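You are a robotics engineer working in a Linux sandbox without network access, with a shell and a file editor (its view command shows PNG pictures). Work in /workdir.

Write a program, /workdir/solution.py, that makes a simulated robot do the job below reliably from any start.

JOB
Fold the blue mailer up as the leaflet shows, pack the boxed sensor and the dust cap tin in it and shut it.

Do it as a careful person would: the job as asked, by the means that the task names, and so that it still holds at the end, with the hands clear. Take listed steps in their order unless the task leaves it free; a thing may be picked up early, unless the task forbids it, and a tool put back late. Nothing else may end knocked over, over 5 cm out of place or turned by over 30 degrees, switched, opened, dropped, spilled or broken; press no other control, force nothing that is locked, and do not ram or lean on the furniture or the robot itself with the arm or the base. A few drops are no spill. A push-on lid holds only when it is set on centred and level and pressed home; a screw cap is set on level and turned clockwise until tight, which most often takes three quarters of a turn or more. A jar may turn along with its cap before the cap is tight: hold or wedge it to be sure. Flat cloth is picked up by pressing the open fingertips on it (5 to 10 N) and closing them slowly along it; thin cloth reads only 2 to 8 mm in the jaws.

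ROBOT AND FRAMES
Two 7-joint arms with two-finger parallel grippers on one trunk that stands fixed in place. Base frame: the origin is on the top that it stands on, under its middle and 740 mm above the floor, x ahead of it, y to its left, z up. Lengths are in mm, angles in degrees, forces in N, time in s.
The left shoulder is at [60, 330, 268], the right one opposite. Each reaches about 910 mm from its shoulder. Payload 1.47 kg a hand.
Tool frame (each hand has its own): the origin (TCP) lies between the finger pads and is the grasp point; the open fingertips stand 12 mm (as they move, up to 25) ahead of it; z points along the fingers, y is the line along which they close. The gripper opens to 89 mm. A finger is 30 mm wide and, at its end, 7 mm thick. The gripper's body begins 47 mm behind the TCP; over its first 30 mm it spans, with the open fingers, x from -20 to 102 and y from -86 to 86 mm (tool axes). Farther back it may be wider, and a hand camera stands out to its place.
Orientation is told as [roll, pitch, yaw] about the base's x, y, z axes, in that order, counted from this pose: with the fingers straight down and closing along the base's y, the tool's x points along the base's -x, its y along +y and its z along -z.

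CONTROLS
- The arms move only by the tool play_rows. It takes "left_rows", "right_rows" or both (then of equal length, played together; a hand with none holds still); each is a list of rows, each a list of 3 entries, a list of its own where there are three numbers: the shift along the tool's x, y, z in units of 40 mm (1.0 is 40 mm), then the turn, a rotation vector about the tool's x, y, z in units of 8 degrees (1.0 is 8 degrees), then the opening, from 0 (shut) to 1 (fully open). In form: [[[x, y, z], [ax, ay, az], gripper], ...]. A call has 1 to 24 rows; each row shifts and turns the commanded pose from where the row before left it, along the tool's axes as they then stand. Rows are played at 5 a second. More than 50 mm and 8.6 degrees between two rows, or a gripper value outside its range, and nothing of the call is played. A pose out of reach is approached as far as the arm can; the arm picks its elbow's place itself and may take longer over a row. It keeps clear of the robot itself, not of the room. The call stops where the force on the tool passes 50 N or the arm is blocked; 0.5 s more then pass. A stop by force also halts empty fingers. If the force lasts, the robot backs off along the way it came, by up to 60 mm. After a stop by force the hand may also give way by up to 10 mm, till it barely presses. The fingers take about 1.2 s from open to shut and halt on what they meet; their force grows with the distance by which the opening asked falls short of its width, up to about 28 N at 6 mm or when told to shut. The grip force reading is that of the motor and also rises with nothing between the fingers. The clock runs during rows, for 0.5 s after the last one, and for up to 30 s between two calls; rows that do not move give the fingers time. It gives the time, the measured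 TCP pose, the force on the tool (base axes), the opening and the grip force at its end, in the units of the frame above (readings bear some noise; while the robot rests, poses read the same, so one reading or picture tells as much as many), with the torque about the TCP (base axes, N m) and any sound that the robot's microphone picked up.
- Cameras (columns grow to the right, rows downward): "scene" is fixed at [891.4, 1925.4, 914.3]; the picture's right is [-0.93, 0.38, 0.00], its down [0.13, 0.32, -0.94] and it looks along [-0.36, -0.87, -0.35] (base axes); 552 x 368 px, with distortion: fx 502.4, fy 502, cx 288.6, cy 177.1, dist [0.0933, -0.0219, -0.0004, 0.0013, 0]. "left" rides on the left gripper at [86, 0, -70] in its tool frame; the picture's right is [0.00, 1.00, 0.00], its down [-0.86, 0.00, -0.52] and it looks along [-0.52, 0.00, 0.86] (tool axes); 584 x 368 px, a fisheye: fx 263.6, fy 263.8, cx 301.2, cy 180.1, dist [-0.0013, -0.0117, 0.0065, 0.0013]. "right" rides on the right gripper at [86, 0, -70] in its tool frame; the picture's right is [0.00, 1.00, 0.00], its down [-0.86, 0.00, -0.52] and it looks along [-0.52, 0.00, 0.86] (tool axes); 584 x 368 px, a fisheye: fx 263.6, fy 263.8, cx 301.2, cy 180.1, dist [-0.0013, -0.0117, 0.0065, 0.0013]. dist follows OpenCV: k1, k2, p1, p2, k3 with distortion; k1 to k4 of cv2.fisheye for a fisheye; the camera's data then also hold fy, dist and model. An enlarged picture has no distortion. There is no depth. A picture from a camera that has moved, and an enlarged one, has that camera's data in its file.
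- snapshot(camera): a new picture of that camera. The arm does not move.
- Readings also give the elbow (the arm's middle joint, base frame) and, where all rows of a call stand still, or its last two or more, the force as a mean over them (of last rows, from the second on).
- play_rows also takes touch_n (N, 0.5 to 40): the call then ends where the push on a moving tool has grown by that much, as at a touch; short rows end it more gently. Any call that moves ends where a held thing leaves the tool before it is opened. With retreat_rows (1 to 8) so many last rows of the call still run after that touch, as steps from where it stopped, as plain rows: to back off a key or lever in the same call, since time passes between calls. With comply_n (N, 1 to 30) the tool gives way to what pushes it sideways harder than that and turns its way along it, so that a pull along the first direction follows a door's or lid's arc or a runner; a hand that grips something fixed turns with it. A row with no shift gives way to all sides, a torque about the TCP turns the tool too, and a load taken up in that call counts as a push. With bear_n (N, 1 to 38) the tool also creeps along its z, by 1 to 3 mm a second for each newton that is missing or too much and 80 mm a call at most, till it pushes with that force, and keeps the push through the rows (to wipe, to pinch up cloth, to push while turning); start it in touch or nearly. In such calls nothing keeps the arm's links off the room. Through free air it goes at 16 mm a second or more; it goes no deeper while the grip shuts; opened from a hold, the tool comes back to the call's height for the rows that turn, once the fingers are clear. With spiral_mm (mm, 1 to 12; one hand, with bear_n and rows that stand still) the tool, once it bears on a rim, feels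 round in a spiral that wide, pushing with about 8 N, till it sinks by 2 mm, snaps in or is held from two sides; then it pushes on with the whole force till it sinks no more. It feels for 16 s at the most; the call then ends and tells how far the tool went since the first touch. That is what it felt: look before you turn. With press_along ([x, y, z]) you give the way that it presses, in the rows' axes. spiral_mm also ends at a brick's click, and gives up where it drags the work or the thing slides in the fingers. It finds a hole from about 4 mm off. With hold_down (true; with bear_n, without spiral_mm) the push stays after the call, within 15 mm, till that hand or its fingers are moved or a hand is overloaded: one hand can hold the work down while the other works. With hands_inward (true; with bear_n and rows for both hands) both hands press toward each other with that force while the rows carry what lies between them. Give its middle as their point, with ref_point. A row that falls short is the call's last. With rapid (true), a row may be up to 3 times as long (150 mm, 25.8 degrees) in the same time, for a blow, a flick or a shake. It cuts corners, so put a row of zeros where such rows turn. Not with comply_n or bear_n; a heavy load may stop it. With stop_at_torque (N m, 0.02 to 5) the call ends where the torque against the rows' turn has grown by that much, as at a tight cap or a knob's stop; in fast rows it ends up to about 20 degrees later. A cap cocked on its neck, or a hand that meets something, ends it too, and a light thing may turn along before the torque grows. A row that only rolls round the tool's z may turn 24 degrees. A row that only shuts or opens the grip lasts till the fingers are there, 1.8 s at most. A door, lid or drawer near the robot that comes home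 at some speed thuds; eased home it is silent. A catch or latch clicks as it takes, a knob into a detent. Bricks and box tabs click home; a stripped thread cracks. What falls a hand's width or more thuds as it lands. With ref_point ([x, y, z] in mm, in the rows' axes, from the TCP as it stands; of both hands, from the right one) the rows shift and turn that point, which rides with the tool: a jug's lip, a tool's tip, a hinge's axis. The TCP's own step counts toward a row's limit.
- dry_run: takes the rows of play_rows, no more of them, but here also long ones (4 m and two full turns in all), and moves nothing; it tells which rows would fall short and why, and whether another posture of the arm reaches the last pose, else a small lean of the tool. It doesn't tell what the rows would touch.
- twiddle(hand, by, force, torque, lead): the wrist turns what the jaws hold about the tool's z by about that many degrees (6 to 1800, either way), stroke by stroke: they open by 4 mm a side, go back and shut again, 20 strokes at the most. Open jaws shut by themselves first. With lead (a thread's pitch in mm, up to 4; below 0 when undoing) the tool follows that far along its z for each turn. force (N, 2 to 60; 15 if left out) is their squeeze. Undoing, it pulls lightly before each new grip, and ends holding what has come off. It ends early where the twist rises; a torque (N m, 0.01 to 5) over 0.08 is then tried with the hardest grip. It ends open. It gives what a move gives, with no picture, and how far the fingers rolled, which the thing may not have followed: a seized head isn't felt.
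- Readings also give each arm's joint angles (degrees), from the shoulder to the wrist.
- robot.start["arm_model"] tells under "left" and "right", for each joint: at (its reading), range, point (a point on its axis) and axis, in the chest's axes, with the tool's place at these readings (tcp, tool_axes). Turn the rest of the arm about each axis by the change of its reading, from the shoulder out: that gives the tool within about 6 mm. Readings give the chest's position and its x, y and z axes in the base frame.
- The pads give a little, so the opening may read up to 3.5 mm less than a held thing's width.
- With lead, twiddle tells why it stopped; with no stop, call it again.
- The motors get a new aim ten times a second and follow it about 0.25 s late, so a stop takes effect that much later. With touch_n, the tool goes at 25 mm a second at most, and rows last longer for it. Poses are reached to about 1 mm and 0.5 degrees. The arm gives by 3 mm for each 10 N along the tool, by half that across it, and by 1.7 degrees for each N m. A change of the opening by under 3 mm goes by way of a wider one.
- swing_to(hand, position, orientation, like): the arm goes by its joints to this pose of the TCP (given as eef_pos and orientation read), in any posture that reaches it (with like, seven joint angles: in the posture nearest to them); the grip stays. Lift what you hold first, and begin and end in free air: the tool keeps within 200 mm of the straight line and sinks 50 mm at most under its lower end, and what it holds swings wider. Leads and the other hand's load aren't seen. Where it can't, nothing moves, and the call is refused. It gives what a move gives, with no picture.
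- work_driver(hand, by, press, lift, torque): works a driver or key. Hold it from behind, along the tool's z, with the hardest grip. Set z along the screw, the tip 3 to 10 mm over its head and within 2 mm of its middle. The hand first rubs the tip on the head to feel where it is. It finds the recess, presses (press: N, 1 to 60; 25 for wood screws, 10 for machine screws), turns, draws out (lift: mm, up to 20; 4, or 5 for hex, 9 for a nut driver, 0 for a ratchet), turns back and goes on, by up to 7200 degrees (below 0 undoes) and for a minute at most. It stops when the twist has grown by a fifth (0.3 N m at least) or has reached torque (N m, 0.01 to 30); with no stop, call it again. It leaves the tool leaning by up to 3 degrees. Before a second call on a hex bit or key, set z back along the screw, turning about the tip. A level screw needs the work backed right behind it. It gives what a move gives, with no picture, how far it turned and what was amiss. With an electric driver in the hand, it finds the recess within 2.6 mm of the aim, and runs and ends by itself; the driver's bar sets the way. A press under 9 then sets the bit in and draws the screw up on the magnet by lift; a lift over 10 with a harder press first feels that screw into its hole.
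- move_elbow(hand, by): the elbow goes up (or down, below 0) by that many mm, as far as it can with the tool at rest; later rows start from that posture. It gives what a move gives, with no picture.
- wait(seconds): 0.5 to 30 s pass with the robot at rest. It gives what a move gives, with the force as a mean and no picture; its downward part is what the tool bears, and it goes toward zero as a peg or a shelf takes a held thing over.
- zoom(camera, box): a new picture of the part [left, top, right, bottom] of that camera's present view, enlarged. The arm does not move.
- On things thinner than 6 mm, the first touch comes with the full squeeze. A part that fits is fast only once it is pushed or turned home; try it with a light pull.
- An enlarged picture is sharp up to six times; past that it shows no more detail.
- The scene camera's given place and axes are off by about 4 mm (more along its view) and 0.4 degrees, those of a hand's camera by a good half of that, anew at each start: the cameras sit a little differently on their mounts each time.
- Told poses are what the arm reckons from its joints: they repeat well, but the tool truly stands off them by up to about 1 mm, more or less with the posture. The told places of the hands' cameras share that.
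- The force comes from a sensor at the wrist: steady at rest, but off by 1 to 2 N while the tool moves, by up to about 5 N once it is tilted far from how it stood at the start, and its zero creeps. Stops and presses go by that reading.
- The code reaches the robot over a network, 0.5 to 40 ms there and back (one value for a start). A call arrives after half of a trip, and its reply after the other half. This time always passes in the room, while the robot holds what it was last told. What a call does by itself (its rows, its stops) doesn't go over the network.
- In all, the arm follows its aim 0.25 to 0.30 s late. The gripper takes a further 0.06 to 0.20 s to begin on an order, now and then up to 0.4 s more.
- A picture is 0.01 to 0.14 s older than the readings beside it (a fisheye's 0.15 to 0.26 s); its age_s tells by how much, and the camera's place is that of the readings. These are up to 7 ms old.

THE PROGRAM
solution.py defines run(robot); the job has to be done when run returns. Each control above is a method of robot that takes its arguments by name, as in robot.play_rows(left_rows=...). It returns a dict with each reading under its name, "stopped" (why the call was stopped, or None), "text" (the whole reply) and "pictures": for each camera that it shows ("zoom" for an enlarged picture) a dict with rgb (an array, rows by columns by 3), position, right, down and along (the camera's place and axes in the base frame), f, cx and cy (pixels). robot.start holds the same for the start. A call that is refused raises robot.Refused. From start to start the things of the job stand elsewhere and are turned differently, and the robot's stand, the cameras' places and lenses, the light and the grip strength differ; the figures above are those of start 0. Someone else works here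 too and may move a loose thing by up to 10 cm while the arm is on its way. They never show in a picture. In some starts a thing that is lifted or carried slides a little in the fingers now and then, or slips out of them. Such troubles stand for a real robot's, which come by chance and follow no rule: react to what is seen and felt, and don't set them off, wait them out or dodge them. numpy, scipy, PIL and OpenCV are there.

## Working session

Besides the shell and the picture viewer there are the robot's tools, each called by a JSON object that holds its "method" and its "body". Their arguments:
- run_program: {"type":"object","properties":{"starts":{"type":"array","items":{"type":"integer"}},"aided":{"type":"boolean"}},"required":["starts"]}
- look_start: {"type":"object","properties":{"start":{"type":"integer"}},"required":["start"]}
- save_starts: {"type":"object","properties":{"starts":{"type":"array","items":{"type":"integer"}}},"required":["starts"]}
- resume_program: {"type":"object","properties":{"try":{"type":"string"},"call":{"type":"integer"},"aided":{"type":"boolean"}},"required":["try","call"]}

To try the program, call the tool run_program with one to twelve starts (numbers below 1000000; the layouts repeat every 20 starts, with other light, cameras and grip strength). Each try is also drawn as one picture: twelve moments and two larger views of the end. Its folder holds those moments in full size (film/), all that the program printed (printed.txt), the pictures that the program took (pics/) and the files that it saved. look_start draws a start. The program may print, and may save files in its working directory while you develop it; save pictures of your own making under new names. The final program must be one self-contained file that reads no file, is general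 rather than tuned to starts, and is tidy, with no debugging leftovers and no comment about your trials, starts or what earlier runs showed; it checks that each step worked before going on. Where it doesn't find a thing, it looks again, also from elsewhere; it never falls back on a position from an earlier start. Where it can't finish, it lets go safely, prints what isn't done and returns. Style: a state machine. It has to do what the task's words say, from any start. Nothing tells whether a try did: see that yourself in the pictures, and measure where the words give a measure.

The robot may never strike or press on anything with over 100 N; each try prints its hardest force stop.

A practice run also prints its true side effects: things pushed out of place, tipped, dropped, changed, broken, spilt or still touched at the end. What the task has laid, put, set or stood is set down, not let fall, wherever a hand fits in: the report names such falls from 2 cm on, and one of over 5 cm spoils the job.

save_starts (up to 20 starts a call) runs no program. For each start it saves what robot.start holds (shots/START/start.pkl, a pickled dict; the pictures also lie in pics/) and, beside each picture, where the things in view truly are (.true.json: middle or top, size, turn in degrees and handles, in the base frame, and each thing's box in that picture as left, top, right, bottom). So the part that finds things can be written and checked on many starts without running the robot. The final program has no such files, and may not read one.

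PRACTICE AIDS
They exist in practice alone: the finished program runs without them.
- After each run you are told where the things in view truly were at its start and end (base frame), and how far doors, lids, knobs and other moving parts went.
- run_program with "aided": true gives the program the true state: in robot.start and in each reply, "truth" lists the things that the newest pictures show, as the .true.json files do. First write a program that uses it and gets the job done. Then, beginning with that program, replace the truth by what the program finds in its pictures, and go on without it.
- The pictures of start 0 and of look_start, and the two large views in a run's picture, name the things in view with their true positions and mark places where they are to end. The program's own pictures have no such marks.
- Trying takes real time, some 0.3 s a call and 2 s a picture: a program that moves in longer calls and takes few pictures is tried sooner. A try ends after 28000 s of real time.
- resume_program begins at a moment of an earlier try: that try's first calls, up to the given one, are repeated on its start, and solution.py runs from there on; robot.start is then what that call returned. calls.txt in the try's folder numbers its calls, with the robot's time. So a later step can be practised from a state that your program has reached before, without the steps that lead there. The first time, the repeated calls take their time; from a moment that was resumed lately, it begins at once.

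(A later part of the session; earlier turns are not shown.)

```bash
cd /workdir && for f in st_back st_side st_items st_lid e10 e11 e12 e13 e14 e15 e16 fake geo scan s3; do echo "#### $f"; cat dev/$f.py; done
```

```text
#### st_back
def rod(a,x=-50,r=185,z=8):
    side=np.interp(a,[40,90,125],[-50,-35,-10]); pitch=np.interp(a,[40,90,140],[0,15,20])
    return (A(x,53.6+r*cd(a),max(z,1.5+r*sd(a))),tilted(side,pitch,(0,1,0)),0)
def heeled(rel,roll,pitch,about):
    return (about+Ry(roll)@Rx(-pitch)@(A(rel[0][0],-53.6,1.5)-about)+Ry(roll)@(rel[0]-A(rel[0][0],-53.6,1.5)),Ry(roll)@rel[1],0)
def back_wall(j,h,g,rel):
    path=[rod(0,-150),rod(0),rod(45),rod(90),rod(150,0,125)]; h.go(j.W(path),100); h.move(j.W(path[:1])); C=A(60,271,0)
    g.move(j.W([turned(rel,80)]+[heeled(turned(rel,80),17*t,11*t,C) for t in(.3,.6,1)]))
    h.move(j.W(path[1:2]),rest=2); h.show('under')
    g.move(j.W([heeled(turned(rel,80),17*t,11*t,C) for t in(.6,.3,0)]))
    P=lambda x,y,z,lean,gap=0:(A(x,y,z),tilted(lean,0,(-1,0,0)),gap)
    g.move([shifted(g.pose,(0,0,0),24)]); g.move(j.W([P(-40,-66,72,0,24),P(-10,-15,72,0),P(0,0,8,0)])); g.bear(33,6,hold_down=True); g.show('hold'); j.peek('held',True)
    h.move(j.W([rod(a) for a in range(10,71,10)]),step=25,rest=2); h.show('70'); j.peek('back 70')
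    h.move(j.W([rod(a) for a in (55,40,28)]),step=35)
    w=hold_pose(185,-5,(1,0,0),12,1); g.move(j.W([P(0,0,25,0),(A(90,-5,25),tilted(8,0,(-0.5,1,0)),0),shifted(w,(0,0,15)),shifted(w,(0,0,5))])); g.bear(33,7,hold_down=True); g.show('hold'); j.peek('held 2',True)
    up=[rod(a) for a in range(40,91,10)]+[rod(100,-40,175),rod(110,-25,155),rod(120,-10,135),rod(130,0,125),rod(140,0,125),rod(149,0,125)]
    h.move(j.W(up),step=30,rest=2); h.show('149'); j.peek('back 149')
    down=[rod(a,0,125) for a in (135,120,105,90)]+[(A(0,53.6+125*cd(a),125*sd(a)),tilted(-10,p,(0,1,0)),0) for a,p in((78,22),(60,35))]
    for t in (0,10,30):
        if t: h.move(j.W(down[::-1]+up[-1:])); j.robot.wait(seconds=t)
        h.move(j.W(down),step=40,rest=3); j.peek(f'free {t}',True)
    g.move([shifted(g.pose,(0,0,15)),shifted(g.pose,-g.R[:,2]*60+A(0,0,60))])
#### st_side
def ears(j,h,s,wait=4):
    cam=-s
    for e in(1,-1):
        a,b=ear_path(s,e,cam); P=j.W(a)
        if e==1: h.go(P+j.W(b+sum(ear_path(s,-1,cam),[])+sum(roll_path(s,cam),[])),120)
        h.move(P[:2]); h.move(P[2:],step=15); j.peek(f'ear {e} 160'); j.robot.wait(seconds=wait)
        h.move(j.W(b),step=25); j.peek(f'ear {e} free')
def press_top(j,h,s):
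    T=lambda z:at((s*85,0,z),(s,0,0),0,-s,0)
    h.move([shifted(h.pose,(0,0,0),36)],rest=1); h.move([raised(h.pose,80)]); j.peek('side free')
    h.move(j.W([T(80)]),rest=2); h.move(j.W([T(68)])); h.bear(15,8); h.show('top'); j.peek('top pressed'); h.move(j.W([T(120)])); j.peek('top free',True)
def side_wall(j,h,g,rel,s):
    cam=-s; up,roll,press=roll_path(s,cam); C=A(-s*216,0,0) if s<0 else A(-s*90,0,0)
    h.move(j.W([shifted(up[0],(0,0,40)),up[0]]))
    g.move(j.W([heeled(rel,-s*(7 if s<0 else 6),0,C)])); h.move(j.W(up[1:2])); j.peek('under')
    g.move(j.W([rel])); h.move(j.W(up[2:]),step=20); j.peek('side 85')
    h.move(j.W(roll+press[:3]),step=10); j.peek('rolled')
    for gap in(20,15,11,7):
        h.move(j.W([at((s*90,0,22),(s,0,0),0,cam,gap,gap/2)]),rest=3); h.show(f'gap {gap}'); j.peek(f'gap {gap}')
    press_top(j,h,s)
#### st_items
def shift_item(j,h,name,to):
    t=j.truth[name]; c=A(*t['centre']); width=t['size'][1]; z=c[2]-t['size'][2]/2+4
    def path(a,b): 
        G=lambda p,yaw,zz,gap:(A(p[0],p[1],zz),Rz(yaw)@tool((0,0,-1),(1,0,0)),gap)
        return [G(c,a,z+40,78),G(c,a,z,78),G(c,a,z,width-6),G(c,a,z+35,width-6),G(to,b,z+35,width-6),G(to,b,4,width-6),G(to,b,4,72),G(to,b,70,72)]
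    yaws=[t['yaw'],t['yaw']+180] if width!=t['size'][0] else range(0,360,45)
    P=max((path(a,b) for a in yaws for b in(0,180)),key=lambda P:h.plan(P)[0])
    h.go(P,100); h.move(P[:2]); h.move(P[2:3],rest=2); h.show('grip'); h.move(P[3:5]); h.move(P[5:6],step=15); h.move(P[6:])
#### st_lid
def pack_item(j,h,name,spot,cam,lean=0):
    t=j.truth[name]; c=A(*t['centre']); width=t['size'][1]; up=5; R1=j.M@Rx(lean)@tool((0,0,-1),cam); to=j.c+j.M@A(*spot,0)
    def path(a):
        Ra=Rz(a)@Ry(-lean)@tool((0,0,-1),(1,0,0)) if not lean else Rz(a-now(j)[2]+90)@R1
        G=lambda z,gap:(A(c[0],c[1],z),Ra,gap); T=lambda z,gap:(A(to[0],to[1],z),R1,gap); low=up+16*sd(lean)
        return [G(50,78),G(low,78),G(low,width-8),G(low+75,width-8),T(low+75,width-8),T(low+12,width-8),T(low+2.5,width-8),T(low+2.5,width+5),T(100,width+5)]
    P=max((path(a) for a in ([t['yaw'],t['yaw']+180] if width!=t['size'][0] else range(0,360,45))),key=lambda P:h.plan(P)[0])
    h.go(P,100); h.move(P[:2]); h.move(P[2:3],rest=2); h.show('grip'); h.move(P[3:6]); h.show('above'); h.move(P[6:7],step=5,rest=1); h.show('down'); h.move(P[7:8],rest=2); h.move(P[8:])
    j.peek(name); t=j.truth[name]; print('   item',j.M.T@(A(*t['centre'])-j.c),t['yaw']-now(j)[2])
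def pack(j,h):
    pack_item(j,h,'boxed sensor',(-17,0),(0,-1,0),8)
    R=Rx(8)@tool((0,0,-1),(0,-1,0)); P=lambda x,z:(A(x,0,z),R,0)
    h.move(j.W([P(24,100)]),rest=2); h.move(j.W([P(24,11)])); h.move(j.W([P(-6,11)]),step=8); h.move(j.W([P(4,11),P(4,100)])); j.peek('pushed',True)
    t=j.truth['boxed sensor']; print('   item',j.M.T@(A(*t['centre'])-j.c),t['yaw']-now(j)[2])
    pack_item(j,h,'dust cap tin',(29,1),(1,-1,0))
def tuck(j,h,s,up=1):
    a,b=tuck_path(s,90,up); P=j.W(a); h.go(P+j.W(b+sum(wing_path(s,70,up),[])),200)
    h.move(P[:2]); h.move(P[2:3],rest=2); h.show('tuck pinch'); h.move(P[3:],rest=4); h.show('tuck'); j.peek('tuck'); h.move(j.W(b)); j.peek('tuck free')
def wing(j,h,s,up=1):
    a,b=wing_path(s,70,up); P=j.W(a); h.go(P+j.W(b),0)
    h.move(P[:2]); h.move(P[2:4],step=12); h.show('w30'); j.peek('wing 30'); h.move(P[4:6],step=12); h.show('w90'); j.peek('wing 90'); h.move(P[6:9],step=12); h.show('w140'); j.peek('wing 140')
    h.move(P[9:],rest=3); h.show('w165'); j.peek('wing 165'); j.robot.wait(seconds=3); h.move(j.W(b),step=20); j.peek('wing free')
def shut(j,h,cam):
    a,b,c=shut_path(cam); h.go(j.W(a+b+c),260)
    h.move(j.W(a[:2])); h.move(j.W(a[2:]),step=10,rest=2); h.show('caught'); j.peek('caught')
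    for P in (b[:2],b[2:4],b[4:],c[:2],c[2:]): h.move(j.W(P),step=10,rest=2); h.show('shut'); j.peek('shut')
    j.robot.wait(seconds=10); h.move([shifted(h.pose,(0,0,10))],step=3); h.move([shifted(h.pose,(0,0,120))]); j.peek('free'); j.robot.wait(seconds=10); j.peek('later')
#### e10
def run(robot):
    j=Job(robot); j.peek('start',True); j.L.gap=0; j.R.gap=0
    j.R.move([shifted(j.R.pose,j.M@A(0,60,0)),shifted(j.R.pose,j.M@A(-120,120,60))]); j.R.go([(A(400,-250,200),tool((0,0,-1),(1,0,0)),0)],160)
    j.L.move([raised(j.L.pose,130)]); j.L.move([shifted(j.L.pose,j.M@A(-80,-110,0))])
    K=(250,60,110); rel=grip_wall(j,j.L,55,lambda r:carry_path(now(j),K,r),cams=(1,)); carry(j,j.L,K,rel); j.peek('carried')
    ears(j,j.R,-1); side_wall(j,j.R,j.L,rel,-1)
#### e11
def run(robot):
    j=Job(robot); j.c=A(200,81,0); j.M=Rz(126); X=30; E=lambda u,z,cam,gap=44:at((X,-53.6-u,z),FRONT,5,cam,gap,gap/2)
    def under(a,r,lean,cam): return at((X,-53.6-r*cd(a)-1.5*sd(a),max(7.5,1.5+r*sd(a)-1.5*cd(a))),FRONT,lean,cam,36,18)
    rel=lambda cam:at((X,-53.6,35.5),FRONT,0,cam,0); K=(265,60,140);K1=(270,135,180); c=-1; log=[]
    def walk(h,P):
        for w in dense([h.pose]+[shifted(p,(0,0,30),44) for p in P],150,28):
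            r=h.move([w],step=48,turn=8.4); q=h.read('joint angles'); log.append((h.name,h.tcp,h.R,q))
            print(h.name[0],r['t'],h.pose[0].round(),q.round(),h.arm.clear(q[None]).round())
    h=j.L
    walk(h,[(A(330,180,200),Rz(-60)@tool((0,0,-1),(-1,0,0)),44),(A(300,180,150),Rz(-130)@tool((0,0,-1),(-1,0,0)),44)][:0])
    print('cam dir',j.W([rel(c)])[0][1][:,0])
    walk(h,j.W([E(67,60,c),E(67,8,c),E(50,36,c),under(0,75,45,c),rel(c)])+frame(K,[rel(c),turned(rel(c),145),rel(c)])+frame(K1,[rel(c),shifted(rel(c),(0,0,80)),shifted(hold_pose(128,5,(1,0,0),35,1),(0,0,80)),hold_pose(128,5,(1,0,0),35,1)]))
    h=j.R; L=217.4; E=lambda a,r,lean,cam,dz=0:at((40,53.6+r*cd(a),r*sd(a)+dz),BACK,lean,cam,44,22)
    P=frame(K1,[E(0,L+6,5,1,80),E(0,L,5,1),E(45,L,5,1),E(90,195,5,1),E(150,195,20,1)]); print('cam dir',P[0][1][:,0])
    walk(h,P)
    r=robot.dry_run(right_rows=[[[0,0,0],[0,0,20],0.5],[[0,0,0],[0,0,20],0.5]]); print(r.keys(),r['text'])
    import pickle; pickle.dump(log,open('qlog.pkl','wb'))
#### e12
def run(robot):
    j=Job(robot); j.peek('start',True)
    lift_front(j,j.L,j.R); rel=set_front(j,j.L,(275,110,185))
    back_wall(j,j.R,j.L,rel)
#### e13
def run(robot):
    j=Job(robot); j.peek('start',True); j.L.gap=0; j.R.gap=0; h=j.R; g=j.L
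    def edge(a,r,pitch,side=-5):
        R=tilted(side,pitch,(0,1,0)); return (A(0,53.6+r*cd(a)+1.5*sd(a),1.5+r*sd(a)-1.5*cd(a))+R[:,0]*16,R,0)
    up=[rod(a) for a in range(40,91,10)]+[rod(100,-40,175),rod(110,-25,150),edge(115,110,20,-15),edge(122,80,15,-10),edge(130,52,10),edge(140,50,5),edge(150,50,0),edge(160,50,0)]
    h.move(j.W(up[:-3]),step=30,rest=2); h.show('130'); j.peek('back 130')
    h.move(j.W(up[-3:]),step=15,rest=2); h.show('160'); j.peek('back 160'); robot.wait(seconds=10)
    h.move(j.W([edge(145,50,0),edge(130,52,10),edge(110,54,20),edge(90,56,25),edge(70,60,35),edge(70,140,35)]),step=30,rest=3); j.peek('free',True)
    g.move([shifted(g.pose,(0,0,15)),shifted(g.pose,-g.R[:,2]*60+A(0,0,60))])
    j.R.move([shifted(j.R.pose,j.M@A(0,60,0)),shifted(j.R.pose,j.M@A(-120,120,60))]); j.R.go([(A(400,-250,200),tool((0,0,-1),(1,0,0)),0)],160)
    j.L.move([raised(j.L.pose,130)]); j.L.move([shifted(j.L.pose,j.M@A(-80,-110,0))])
    K=(250,60,110); rel=grip_wall(j,j.L,55,lambda r:carry_path(now(j),K,r),cams=(1,)); carry(j,j.L,K,rel); j.peek('carried')
    ears(j,j.R,-1); side_wall(j,j.R,j.L,rel,-1)
#### e14
def run(robot):
    j=Job(robot); j.peek('start',True); j.L.gap=0
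    j.R.gap=36; press_top(j,j.R,-1)
    let_go(j,j.L); park(j,j.L)
    K=(260,-30,70); rel=grip_wall(j,j.R,-55,lambda r:carry_path(now(j),K,r),a=88,cams=(-1,)); carry(j,j.R,K,rel); j.peek('carried')
    ears(j,j.L,1); side_wall(j,j.L,j.R,rel,1)
    let_go(j,j.R); j.peek('end')
#### e15
def run(robot):
    j=Job(robot); j.peek('start',True); j.L.gap=0; j.R.gap=0
    j.L.go(j.W(sum(wing_path(1),[])),200); wing(j,j.L,1); park(j,j.L); let_go(j,j.R); j.R.move([shifted(j.R.pose,j.M@A(-40,-40,30))]); park(j,j.R); j.peek('parked',True)
    K=(270,80,120); j.L.go(j.W([pinch_pose(0,90,0,1,44,-90),pinch_pose(0,35,0,1,44)])+carry_path(now(j),K,pinch_pose(0,35,0,1)),260)
    j.L.move(j.W([pinch_pose(0,130,0,1,44,-80)]))
    rel=grip_wall(j,j.L,0,lambda r:carry_path(now(j),K,r),a=90,cams=(1,)); carry(j,j.L,K,rel); j.peek('carried',True)
    tuck(j,j.R,-1); wing(j,j.R,-1); park(j,j.R)
    j.L.move([shifted(j.L.pose,(0,0,0),24)],rest=1); j.L.move([shifted(j.L.pose,(0,0,38)),shifted(j.L.pose,j.M@A(0,-60,45))]); j.peek('ready',True)
    shut(j,j.L,1)
#### e16
def run(robot):
    j=Job(robot); j.peek('start',True); j.L.gap=52; j.R.gap=62; h=j.L
    a,b,c=shut_path(1)
    for P in [a[2:],b[:3],b[3:5],b[5:6],b[6:]]+[[w] for w in c]: h.move(j.W(P),step=10); h.show('shut'); j.peek('shut')
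    robot.wait(seconds=10); h.move([shifted(h.pose,(0,0,10))],step=3); j.peek('10 up'); h.move([shifted(h.pose,(0,0,120))]); j.peek('free'); j.take(robot.wait(seconds=20)); j.peek('later')
#### fake
# dev-only kinematic stand-in: runs solution.py, reports reach and clearances
import sys,builtins,os
exec(open('/workdir/dev/geo.py').read())
class Fake:
    class Refused(Exception): pass
    def __init__(s,n):
        import json,glob
        s.start=pickle.load(open(f'/workdir/shots/{n}/start.pkl','rb')); s.t=0; s.tr=[]
        for f in glob.glob(f'/workdir/shots/{n}/pics/*.true.json'):
            d=json.load(open(f)); s.tr+=d['things'] if isinstance(d,dict) else d
        s.start['truth']=s.tr; s.arm={h:Arm(s.start,h) for h in('left','right')}
        s.q={h:np.array(s.start[h+'_joint angles']) for h in s.arm}; s.g={h:88.8 for h in s.arm}
        s.p={h:(np.array(s.start[h+'_eef_pos']),rot_from_rpy(s.start[h+'_orientation'])) for h in s.arm}; s.n=0
    def reply(s,**k):
        s.n+=1; r={'t':round(s.t,1),'stopped':None,'text':'',**k}
        for h in s.arm: r.update({h+'_eef_pos':s.p[h][0].tolist(),h+'_orientation':rpy_from_rot(s.p[h][1]).tolist(),h+'_force':[0,0,0],h+'_torque':[0,0,0],h+'_finger_gap':s.g[h],h+'_joint angles':s.q[h].tolist(),h+'_grasp_force':0})
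        return r
    def pose(s,h): p,R=s.p[h]; return (p+R[:,2]*tipz(s.g[h]),R,s.g[h])
    def check(s,h,e,W):
        q=s.q[h]; v={'ik':-e*1000+8,'lim':s.arm[h].margin(q)-3,'self':s.arm[h].clear(q[None])[0]+10,'pole':pole_gap(h,q),'arms':arm_gap(s.q['left'],s.q['right'])-10,'table':hand_world(*s.pose(h))[0][:,2].min()+2}
        if np.linalg.norm(s.p['left'][0]-s.p['right'][0])<300: v['hands']=hand_gap(s.pose('left'),s.pose('right'))-8
        for k in v:
            if v[k]<min(0,W.get(k,0)): W[k]=round(float(v[k]))
    def play_rows(s,left_rows=None,right_rows=None,**kw):
        W={}
        for h,rows in(('left',left_rows),('right',right_rows)):
            for d,w,g in rows or []:
                assert len(rows)<=24 and np.linalg.norm(d)*40<=50.01 and np.linalg.norm(w)*8<=8.61,(d,w)
                p,R=s.p[h]; s.p[h]=p,R=p+R@np.array(d)*40,R@Rot.from_rotvec(np.array(w)*8,degrees=True).as_matrix(); s.g[h]=g*88.8
                q,e=s.arm[h].ik(p,R,s.q[h],iters=10); s.q[h]=q[0]; s.check(h,e[0],W)
        s.t+=0.5+0.2*len(left_rows or right_rows)
        if W: builtins.print('WARN call',s.n,'t',round(s.t),'left' if left_rows else 'right',W,[f.name for f in __import__('traceback').extract_stack()[2:-1]][-4:])
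        return s.reply()
    def swing_to(s,hand,position,orientation,like):
        s.p[hand]=np.array(position),rot_from_rpy(orientation); s.t+=1+abs(np.array(like)-s.q[hand]).max()/40; s.q[hand]=np.array(like); return s.reply()
    def wait(s,seconds): s.t+=seconds; return s.reply()
    def snapshot(s,camera): return s.reply(pictures={camera:s.start['pictures'][camera]})
    def zoom(s,camera,box): return s.reply(pictures={'zoom':s.start['pictures'][camera]})
if __name__=='__main__':
    os.chdir('/tmp'); G={}; exec(open('/workdir/solution.py').read(),G); G['Job'].fix_=G['Job'].fix
    def fix(j):
        if not hasattr(j,'done'): j.done=1; j.fix_()
    G['Job'].fix=fix; G['preload']=lambda j,h,w,out,force,**k:(force*0.75,force); r=Fake(int(sys.argv[1])); G['run'](r); builtins.print('t',r.t,'calls',r.n)
#### geo
# dev-only: panels, hand hull, arm capsules, drawing
import pickle,cv2,numpy as np
from scipy.spatial.transform import Rotation as Rot
src=open('/workdir/dev/lib0.py').read().split('import builtins')[0]
exec(src); exec(open('/workdir/dev/kin0.py').read())
ST=pickle.load(open('/workdir/shots/6/start.pkl','rb')); ARM={h:Arm(ST,h) for h in('left','right')}
def rect(x0,x1,y0,y1): return [(x0,y0),(x1,y0),(x1,y1),(x0,y1)]
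PAN={'floor':(None,None,None,rect(-88.3,88.3,-53.6,53.6)),
 'front':('floor',(0,-53.6),(-1,0),rect(-85,85,-114.3,-53.6)),
 'back':('floor',(0,53.6),(1,0),rect(-85,85,53.6,114.3)),
 'lid':('back',(0,114.3),(1,0),rect(-76,76,114.3,218)),
 'tuck':('lid',(0,218),(1,0),[(-70.5,218),(70.5,218),(70.5,250),(64,265),(49,271),(-49,271),(-64,265),(-70.5,250)])}
for s,n in((1,'+'),(-1,'-')):
    m=lambda P,t=1:[(s*x,t*y) for x,y in P]
    ear=[(85,56.5),(130,56.5),(133.5,60),(133.5,97),(109,111.5),(85,113)]
    PAN['fe'+n]=('front',(85*s,0),(0,-s),m(ear,-1)); PAN['be'+n]=('back',(85*s,0),(0,-s),m(ear))
    PAN['out'+n]=('floor',(88.3*s,0),(0,-s),m(rect(88.3,149.4,-55,55)))
    PAN['top'+n]=('out'+n,(149.4*s,0),(0,-s),m(rect(149.4,156.2,-50.5,50.5)))
    PAN['in'+n]=('top'+n,(156.2*s,0),(0,-s),m([(156.2,-50.5),(213.5,-47.5),(213.5,47.5),(156.2,50.5)]))
    PAN['wing'+n]=('lid',(77*s,0),(0,-s),m([(77,116),(95,122),(110,137),(122,153),(128,161),(128,192),(77,210)]))
def panels(ang,c=A(0,0,0),M=np.eye(3)):
    T={}
    for n,(par,pt,ax,poly) in PAN.items():
        if par is None: T[n]=(M,c); continue
        a=ang.get(n,ang.get(n.rstrip('+-'),0)); E=Rot.from_rotvec(A(*ax,0)*a,degrees=True).as_matrix(); p=A(*pt,1.5)
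        R,t=T[par]; T[n]=(R@E,t+R@(p-E@p))
    return T
def poly_dist(P,poly):
    V=np.array(poly,float); W=np.roll(V,-1,0); d=W-V; r=P[:,None,:]-V
    t=np.clip((r*d).sum(-1)/(d*d).sum(-1),0,1); D=np.linalg.norm(r-t[...,None]*d,axis=-1).min(1)
    cr=d[:,0]*r[...,1]-d[:,1]*r[...,0]
    return np.where((cr>=0).all(1)|(cr<=0).all(1),0,D)
def panel_dist(P,T,n):
    R,t=T[n]; L=(P-t)@R
    return np.hypot(poly_dist(L[:,:2],PAN[n][3]),L[:,2]-1.5)-1.5
def prism(poly,axis,lo,hi):
    return np.array([np.insert(np.array(p,float),axis,v) for p in poly for v in(lo,hi)])
def hand_parts(gap):
    t=tipz(gap); g=gap/2; k=np.clip(gap/88.8,0,1); ky=np.interp(gap,[0,40,88.8],[52,68,86]); kz=np.interp(gap,[0,40,88.8],[-38,-47,-66]); out={}
    for s,n in((1,'+'),(-1,'-')):
        f=lambda P:[(s*y,z) for y,z in P]
        out['pad'+n]=prism(f([(g,t),(g+6,t),(g+6,t-40),(g,t-40)]),0,-16,16)
        out['fin'+n]=prism(f([(g+6,t),(g+13,t-9),(g+30,t-58),(g+20,t-66),(g+3,t-46)]),0,-10,10)
        out['knu'+n]=prism(f([(g+20,t-55),(ky,kz+3),(ky,kz-12),(50,-55-30*k),(g+20,t-66)]),0,-8,8)
    out['body']=np.vstack([prism(rect(-25,30,-52,52),2,-47,-47),prism(rect(-38,38,-45,45),2,-150,-150)])
    out['wrist']=prism([(40*cd(a),40*sd(a)) for a in range(0,360,45)],2,-150,-215)
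    out['cam']=prism([(75,-76),(95,-64),(112,-87),(92,-100)],1,-15,15)
    out['brk']=prism([(35,-115),(83,-83),(87,-93),(37,-128)],1,-6,6)
    out['dark']=prism(rect(-58,-33,-20,20),2,-120,-80)
    return out
from scipy.spatial import ConvexHull
from functools import lru_cache
@lru_cache(200)
def hand_pts(gap):
    P=[];N=[];H={}
    for n,V in hand_parts(gap).items():
        V=np.unique(V,axis=0); h=ConvexHull(V); H[n]=(V,h); q=[]
        for a,b,c in V[h.simplices]:
            m=int(max(np.linalg.norm(a-b),np.linalg.norm(a-c),np.linalg.norm(b-c))/(4 if n[:3] in('pad','fin') else 8))+1
            q+=[(a*i+b*j+c*(m-i-j))/m for i in range(m+1) for j in range(m+1-i)]
        q=np.array(q); q=q[np.unique(np.round(q/(2.5 if n[:3] in('pad','fin') else 6)),axis=0,return_index=True)[1]]; q=np.vstack([q,V])
        P.append(q); N+=[n]*len(q)
    return np.vstack(P),np.array(N),H
def hand_world(tip,R,gap):
    P,N,H=hand_pts(round(float(gap),0)); return (P-A(0,0,tipz(gap)))@R.T+tip,N
def hits(pose,ang,c=A(0,0,0),M=np.eye(3),lim=5,skip=()):
    P,N=hand_world(*pose); T=panels(ang,c,M); out={}
    for n in list(T)+['table']:
        d=P[:,2] if n=='table' else panel_dist(P,T,n)
        for k in np.unique(N[d<lim]):
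            if (k[:3],n) not in skip and (k[:3],n.rstrip('+-')) not in skip: out[(str(k),n)]=round(float(d[N==k].min()),1)
    return out
from scipy.spatial import cKDTree
def hand_gap(a,b): return cKDTree(hand_world(*a)[0]).query(hand_world(*b)[0])[0].min()
def caps(h,q):
    t,R,P,X=ARM[h].fk(q); t,R,P=t[0],R[0],P[0]; w=t-R[:,2]*247
    k=P[3]+0.25*(P[4]-P[3])
    return [(P[0]*A(1,1,0),P[0],62),(P[0],P[2],52),(P[2],P[3],55),(P[3],P[4],52),(P[4],w,50),(w,t-R[:,2]*90,48)]
def segseg(a,b,c,d): return seg_dist(a+np.linspace(0,1,14)[:,None]*(b-a),c,d).min()
def arm_gap(ql,qr): return min(segseg(a,b,c,d)-r-s for a,b,r in caps('left',ql) for c,d,s in caps('right',qr))
POLE=[(A(0,0,0),A(0,0,60),47),(A(-10,0,110),A(-60,0,110),55),(A(-40,0,100),A(-200,0,900),20)]
def pole_gap(h,q): return min(segseg(a,b,c,d)-r-s for a,b,r in caps(h,q)[1:] for c,d,s in POLE)
def follow(h,poses,seed=None,n=48):
    """Best joint path along world poses; returns (score, qs)."""
    a=ARM[h]; tcp=lambda w:w[0]-w[1][:,2]*tipz(w[2]); mid=len(poses)//2
    q0=a.all(tcp(poses[mid]),poses[mid][1],n=n)[0] if seed is None else np.atleast_2d(seed)
    if not len(q0): return -99,None
    keep=[0]
    for i in range(1,len(q0)):
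        if min(abs(q0[i]-q0[j]).max() for j in keep)>25: keep.append(i)
    q0=q0[keep[:8]]; Q=np.zeros((len(poses),)+q0.shape); S=np.full(len(q0),99.)
    for rng in (range(mid,len(poses)),range(mid,-1,-1)):
        q=q0
        for i in rng:
            q1,e=a.ik(tcp(poses[i]),poses[i][1],q,iters=14,pull=0.1); Q[i]=q1
            S=np.minimum(S,np.where((e<5e-3)&(abs(q1-q).max(1)<60),np.minimum(a.margin(q1),a.clear(q1)+10),-99)); q=q1
    i=np.argmax(np.minimum(S,30)-0.02*abs(Q[mid][:,2])-0.02*abs(Q[mid][:,4])); return S[i],Q[:,i]
def draw(ang,poses,view,size=420,scale=1.0,c=A(0,0,0),M=np.eye(3),centre=A(0,0,70),qs={},label=''):
    az,el=view; fw=-A(cd(el)*cd(az),cd(el)*sd(az),sd(el)); rt=unit(np.cross(fw,A(0,0,1))); dn=np.cross(fw,rt)
    im=np.full((size,size,3),255,'u1'); zb=np.full((size,size),1e9); yy,xx=np.mgrid[:size,:size]
    def tri(V,col):
        d=V-centre; u=np.c_[d@rt,d@dn]*scale+size/2; z=d@fw; n=np.cross(V[1]-V[0],V[2]-V[0]); L=np.linalg.norm(n)
        G=np.c_[u,np.ones(3)]
        if L<1e-6 or abs(np.linalg.det(G))<1e-3: return
        x0,y0=np.clip(u.min(0).astype(int),0,size); x1,y1=np.clip(u.max(0).astype(int)+2,0,size)
        if x1<=x0 or y1<=y0: return
        B=np.dstack([xx[y0:y1,x0:x1],yy[y0:y1,x0:x1],np.ones((y1-y0,x1-x0))])@np.linalg.inv(G); Z=B@z; m=(B>=-1e-6).all(-1)&(Z<zb[y0:y1,x0:x1])
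        zb[y0:y1,x0:x1][m]=Z[m]; im[y0:y1,x0:x1][m]=np.array(col)*(0.5+0.5*abs(n@unit(A(.3,.55,.8)))/L)
    def solid(V,col):
        for s in ConvexHull(V).simplices: tri(V[s],col)
    for n,(R,t) in panels(ang,c,M).items(): solid(prism(PAN[n][3],2,0,3)@R.T+t,{'fe':(255,200,90),'be':(255,200,90),'wi':(160,230,120),'tu':(230,160,230),'in':(250,230,170)}.get(n[:2],(240,160,90)))
    for i,(tip,R,gap) in enumerate(poses):
        for n,(V,h) in hand_pts(round(float(gap),0))[2].items(): solid((V-A(0,0,tipz(gap)))@R.T+tip,(90,90,220) if n[:3]=='pad' else (150,150,150) if n[:3] in('fin','knu','cam','dar') else (220,220,220))
    ball=np.array([(cd(a)*cd(e),sd(a)*cd(e),sd(e)) for a in range(0,360,45) for e in(-60,0,60)])
    for a,b,r in [k for h,q in qs.items() for k in caps(h,q)[:-1]]+(POLE if qs else []): solid(np.vstack([a+ball*r,b+ball*r]),(200,215,215))
    cv2.putText(im,label,(4,14),0,0.45,(0,0,0),1); return im
def sheet(ims,cols,name='/workdir/pics/g.png'):
    ims=ims+[ims[0]*0]*(-len(ims)%cols); cv2.imwrite(name,np.vstack([np.hstack(ims[i:i+cols]) for i in range(0,len(ims),cols)]))
#### scan
import sys,os,pickle,builtins
os.chdir('/tmp')
exec(open('/workdir/dev/geo.py').read()); G_hits=hits
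exec(open('/workdir/dev/core.py').read()); exec(open('/workdir/dev/ops.py').read()); print=builtins.print
FRONT=A(0,-1,0); BACK=A(0,1,0)
class Rb: start=pickle.load(open('/workdir/shots/0/start.pkl','rb'))
J=Job(Rb)
def setK(K): J.c=A(K[0],K[1],0); J.M=Rz(K[2])
def sc(h,make,cams=(1,-1)):
    r=[h.plan(J.W(make(c)))[0] for c in cams]; return '/'.join(f'{max(v,-9):3.0f}' for v in r)
#### s3
exec(open('/workdir/dev/scan.py').read())
f=lambda h,P:f'{max(h.plan(J.W(P))[0],-9):3.0f}'
for K in [(x,y,a) for x in(240,270,300) for y,a in((80,120),(40,110),(0,90),(80,135))]:
    setK(K); print(K,*[f(h,sum(shut_path(c),[])) for h in(J.R,J.L) for c in(1,-1)])
base={'front':90,'back':83.5,'fe':90,'be':90,'out':90,'top':88,'in':92}
for u in(1,-1):
  print('wing',u); a,b=wing_path(-1,70,u)
  for w,ang in zip(a+b,[0,0,3,30,60,85,100,125,145,165,120,92,92,92]): print(w[0],G_hits(w,{**base,'wing-':ang,'tuck':58},lim=3),round(hand_gap(w,pinch_pose(0,35.5,0,1))))
  print('tuck',u)
  for w,ang in zip(tuck_path(-1,90,u),[0,0,0,21,42,63,84,105,60,60,60]): print(w[0],G_hits(w,{**base,'tuck':ang},lim=3),round(hand_gap(w,pinch_pose(0,35.5,0,1))))
print('holder',G_hits(pinch_pose(0,35.5,0,1,40),{**base,'tuck':58,'wing+':92},lim=8))
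for w,(th,t) in zip(sum(shut_path(1),[]),[(-6,55)]*3+[(-6,80),(-6,106)]+[(a,110) for a in(5,20,35,50,60,69)]+[(69,100),(72,94),(82,88),(93,83)]): print(w[0],round(w[2]),G_hits(w,{**base,'lid':th+6.5,'tuck':t,'wing':92},lim=4))
```

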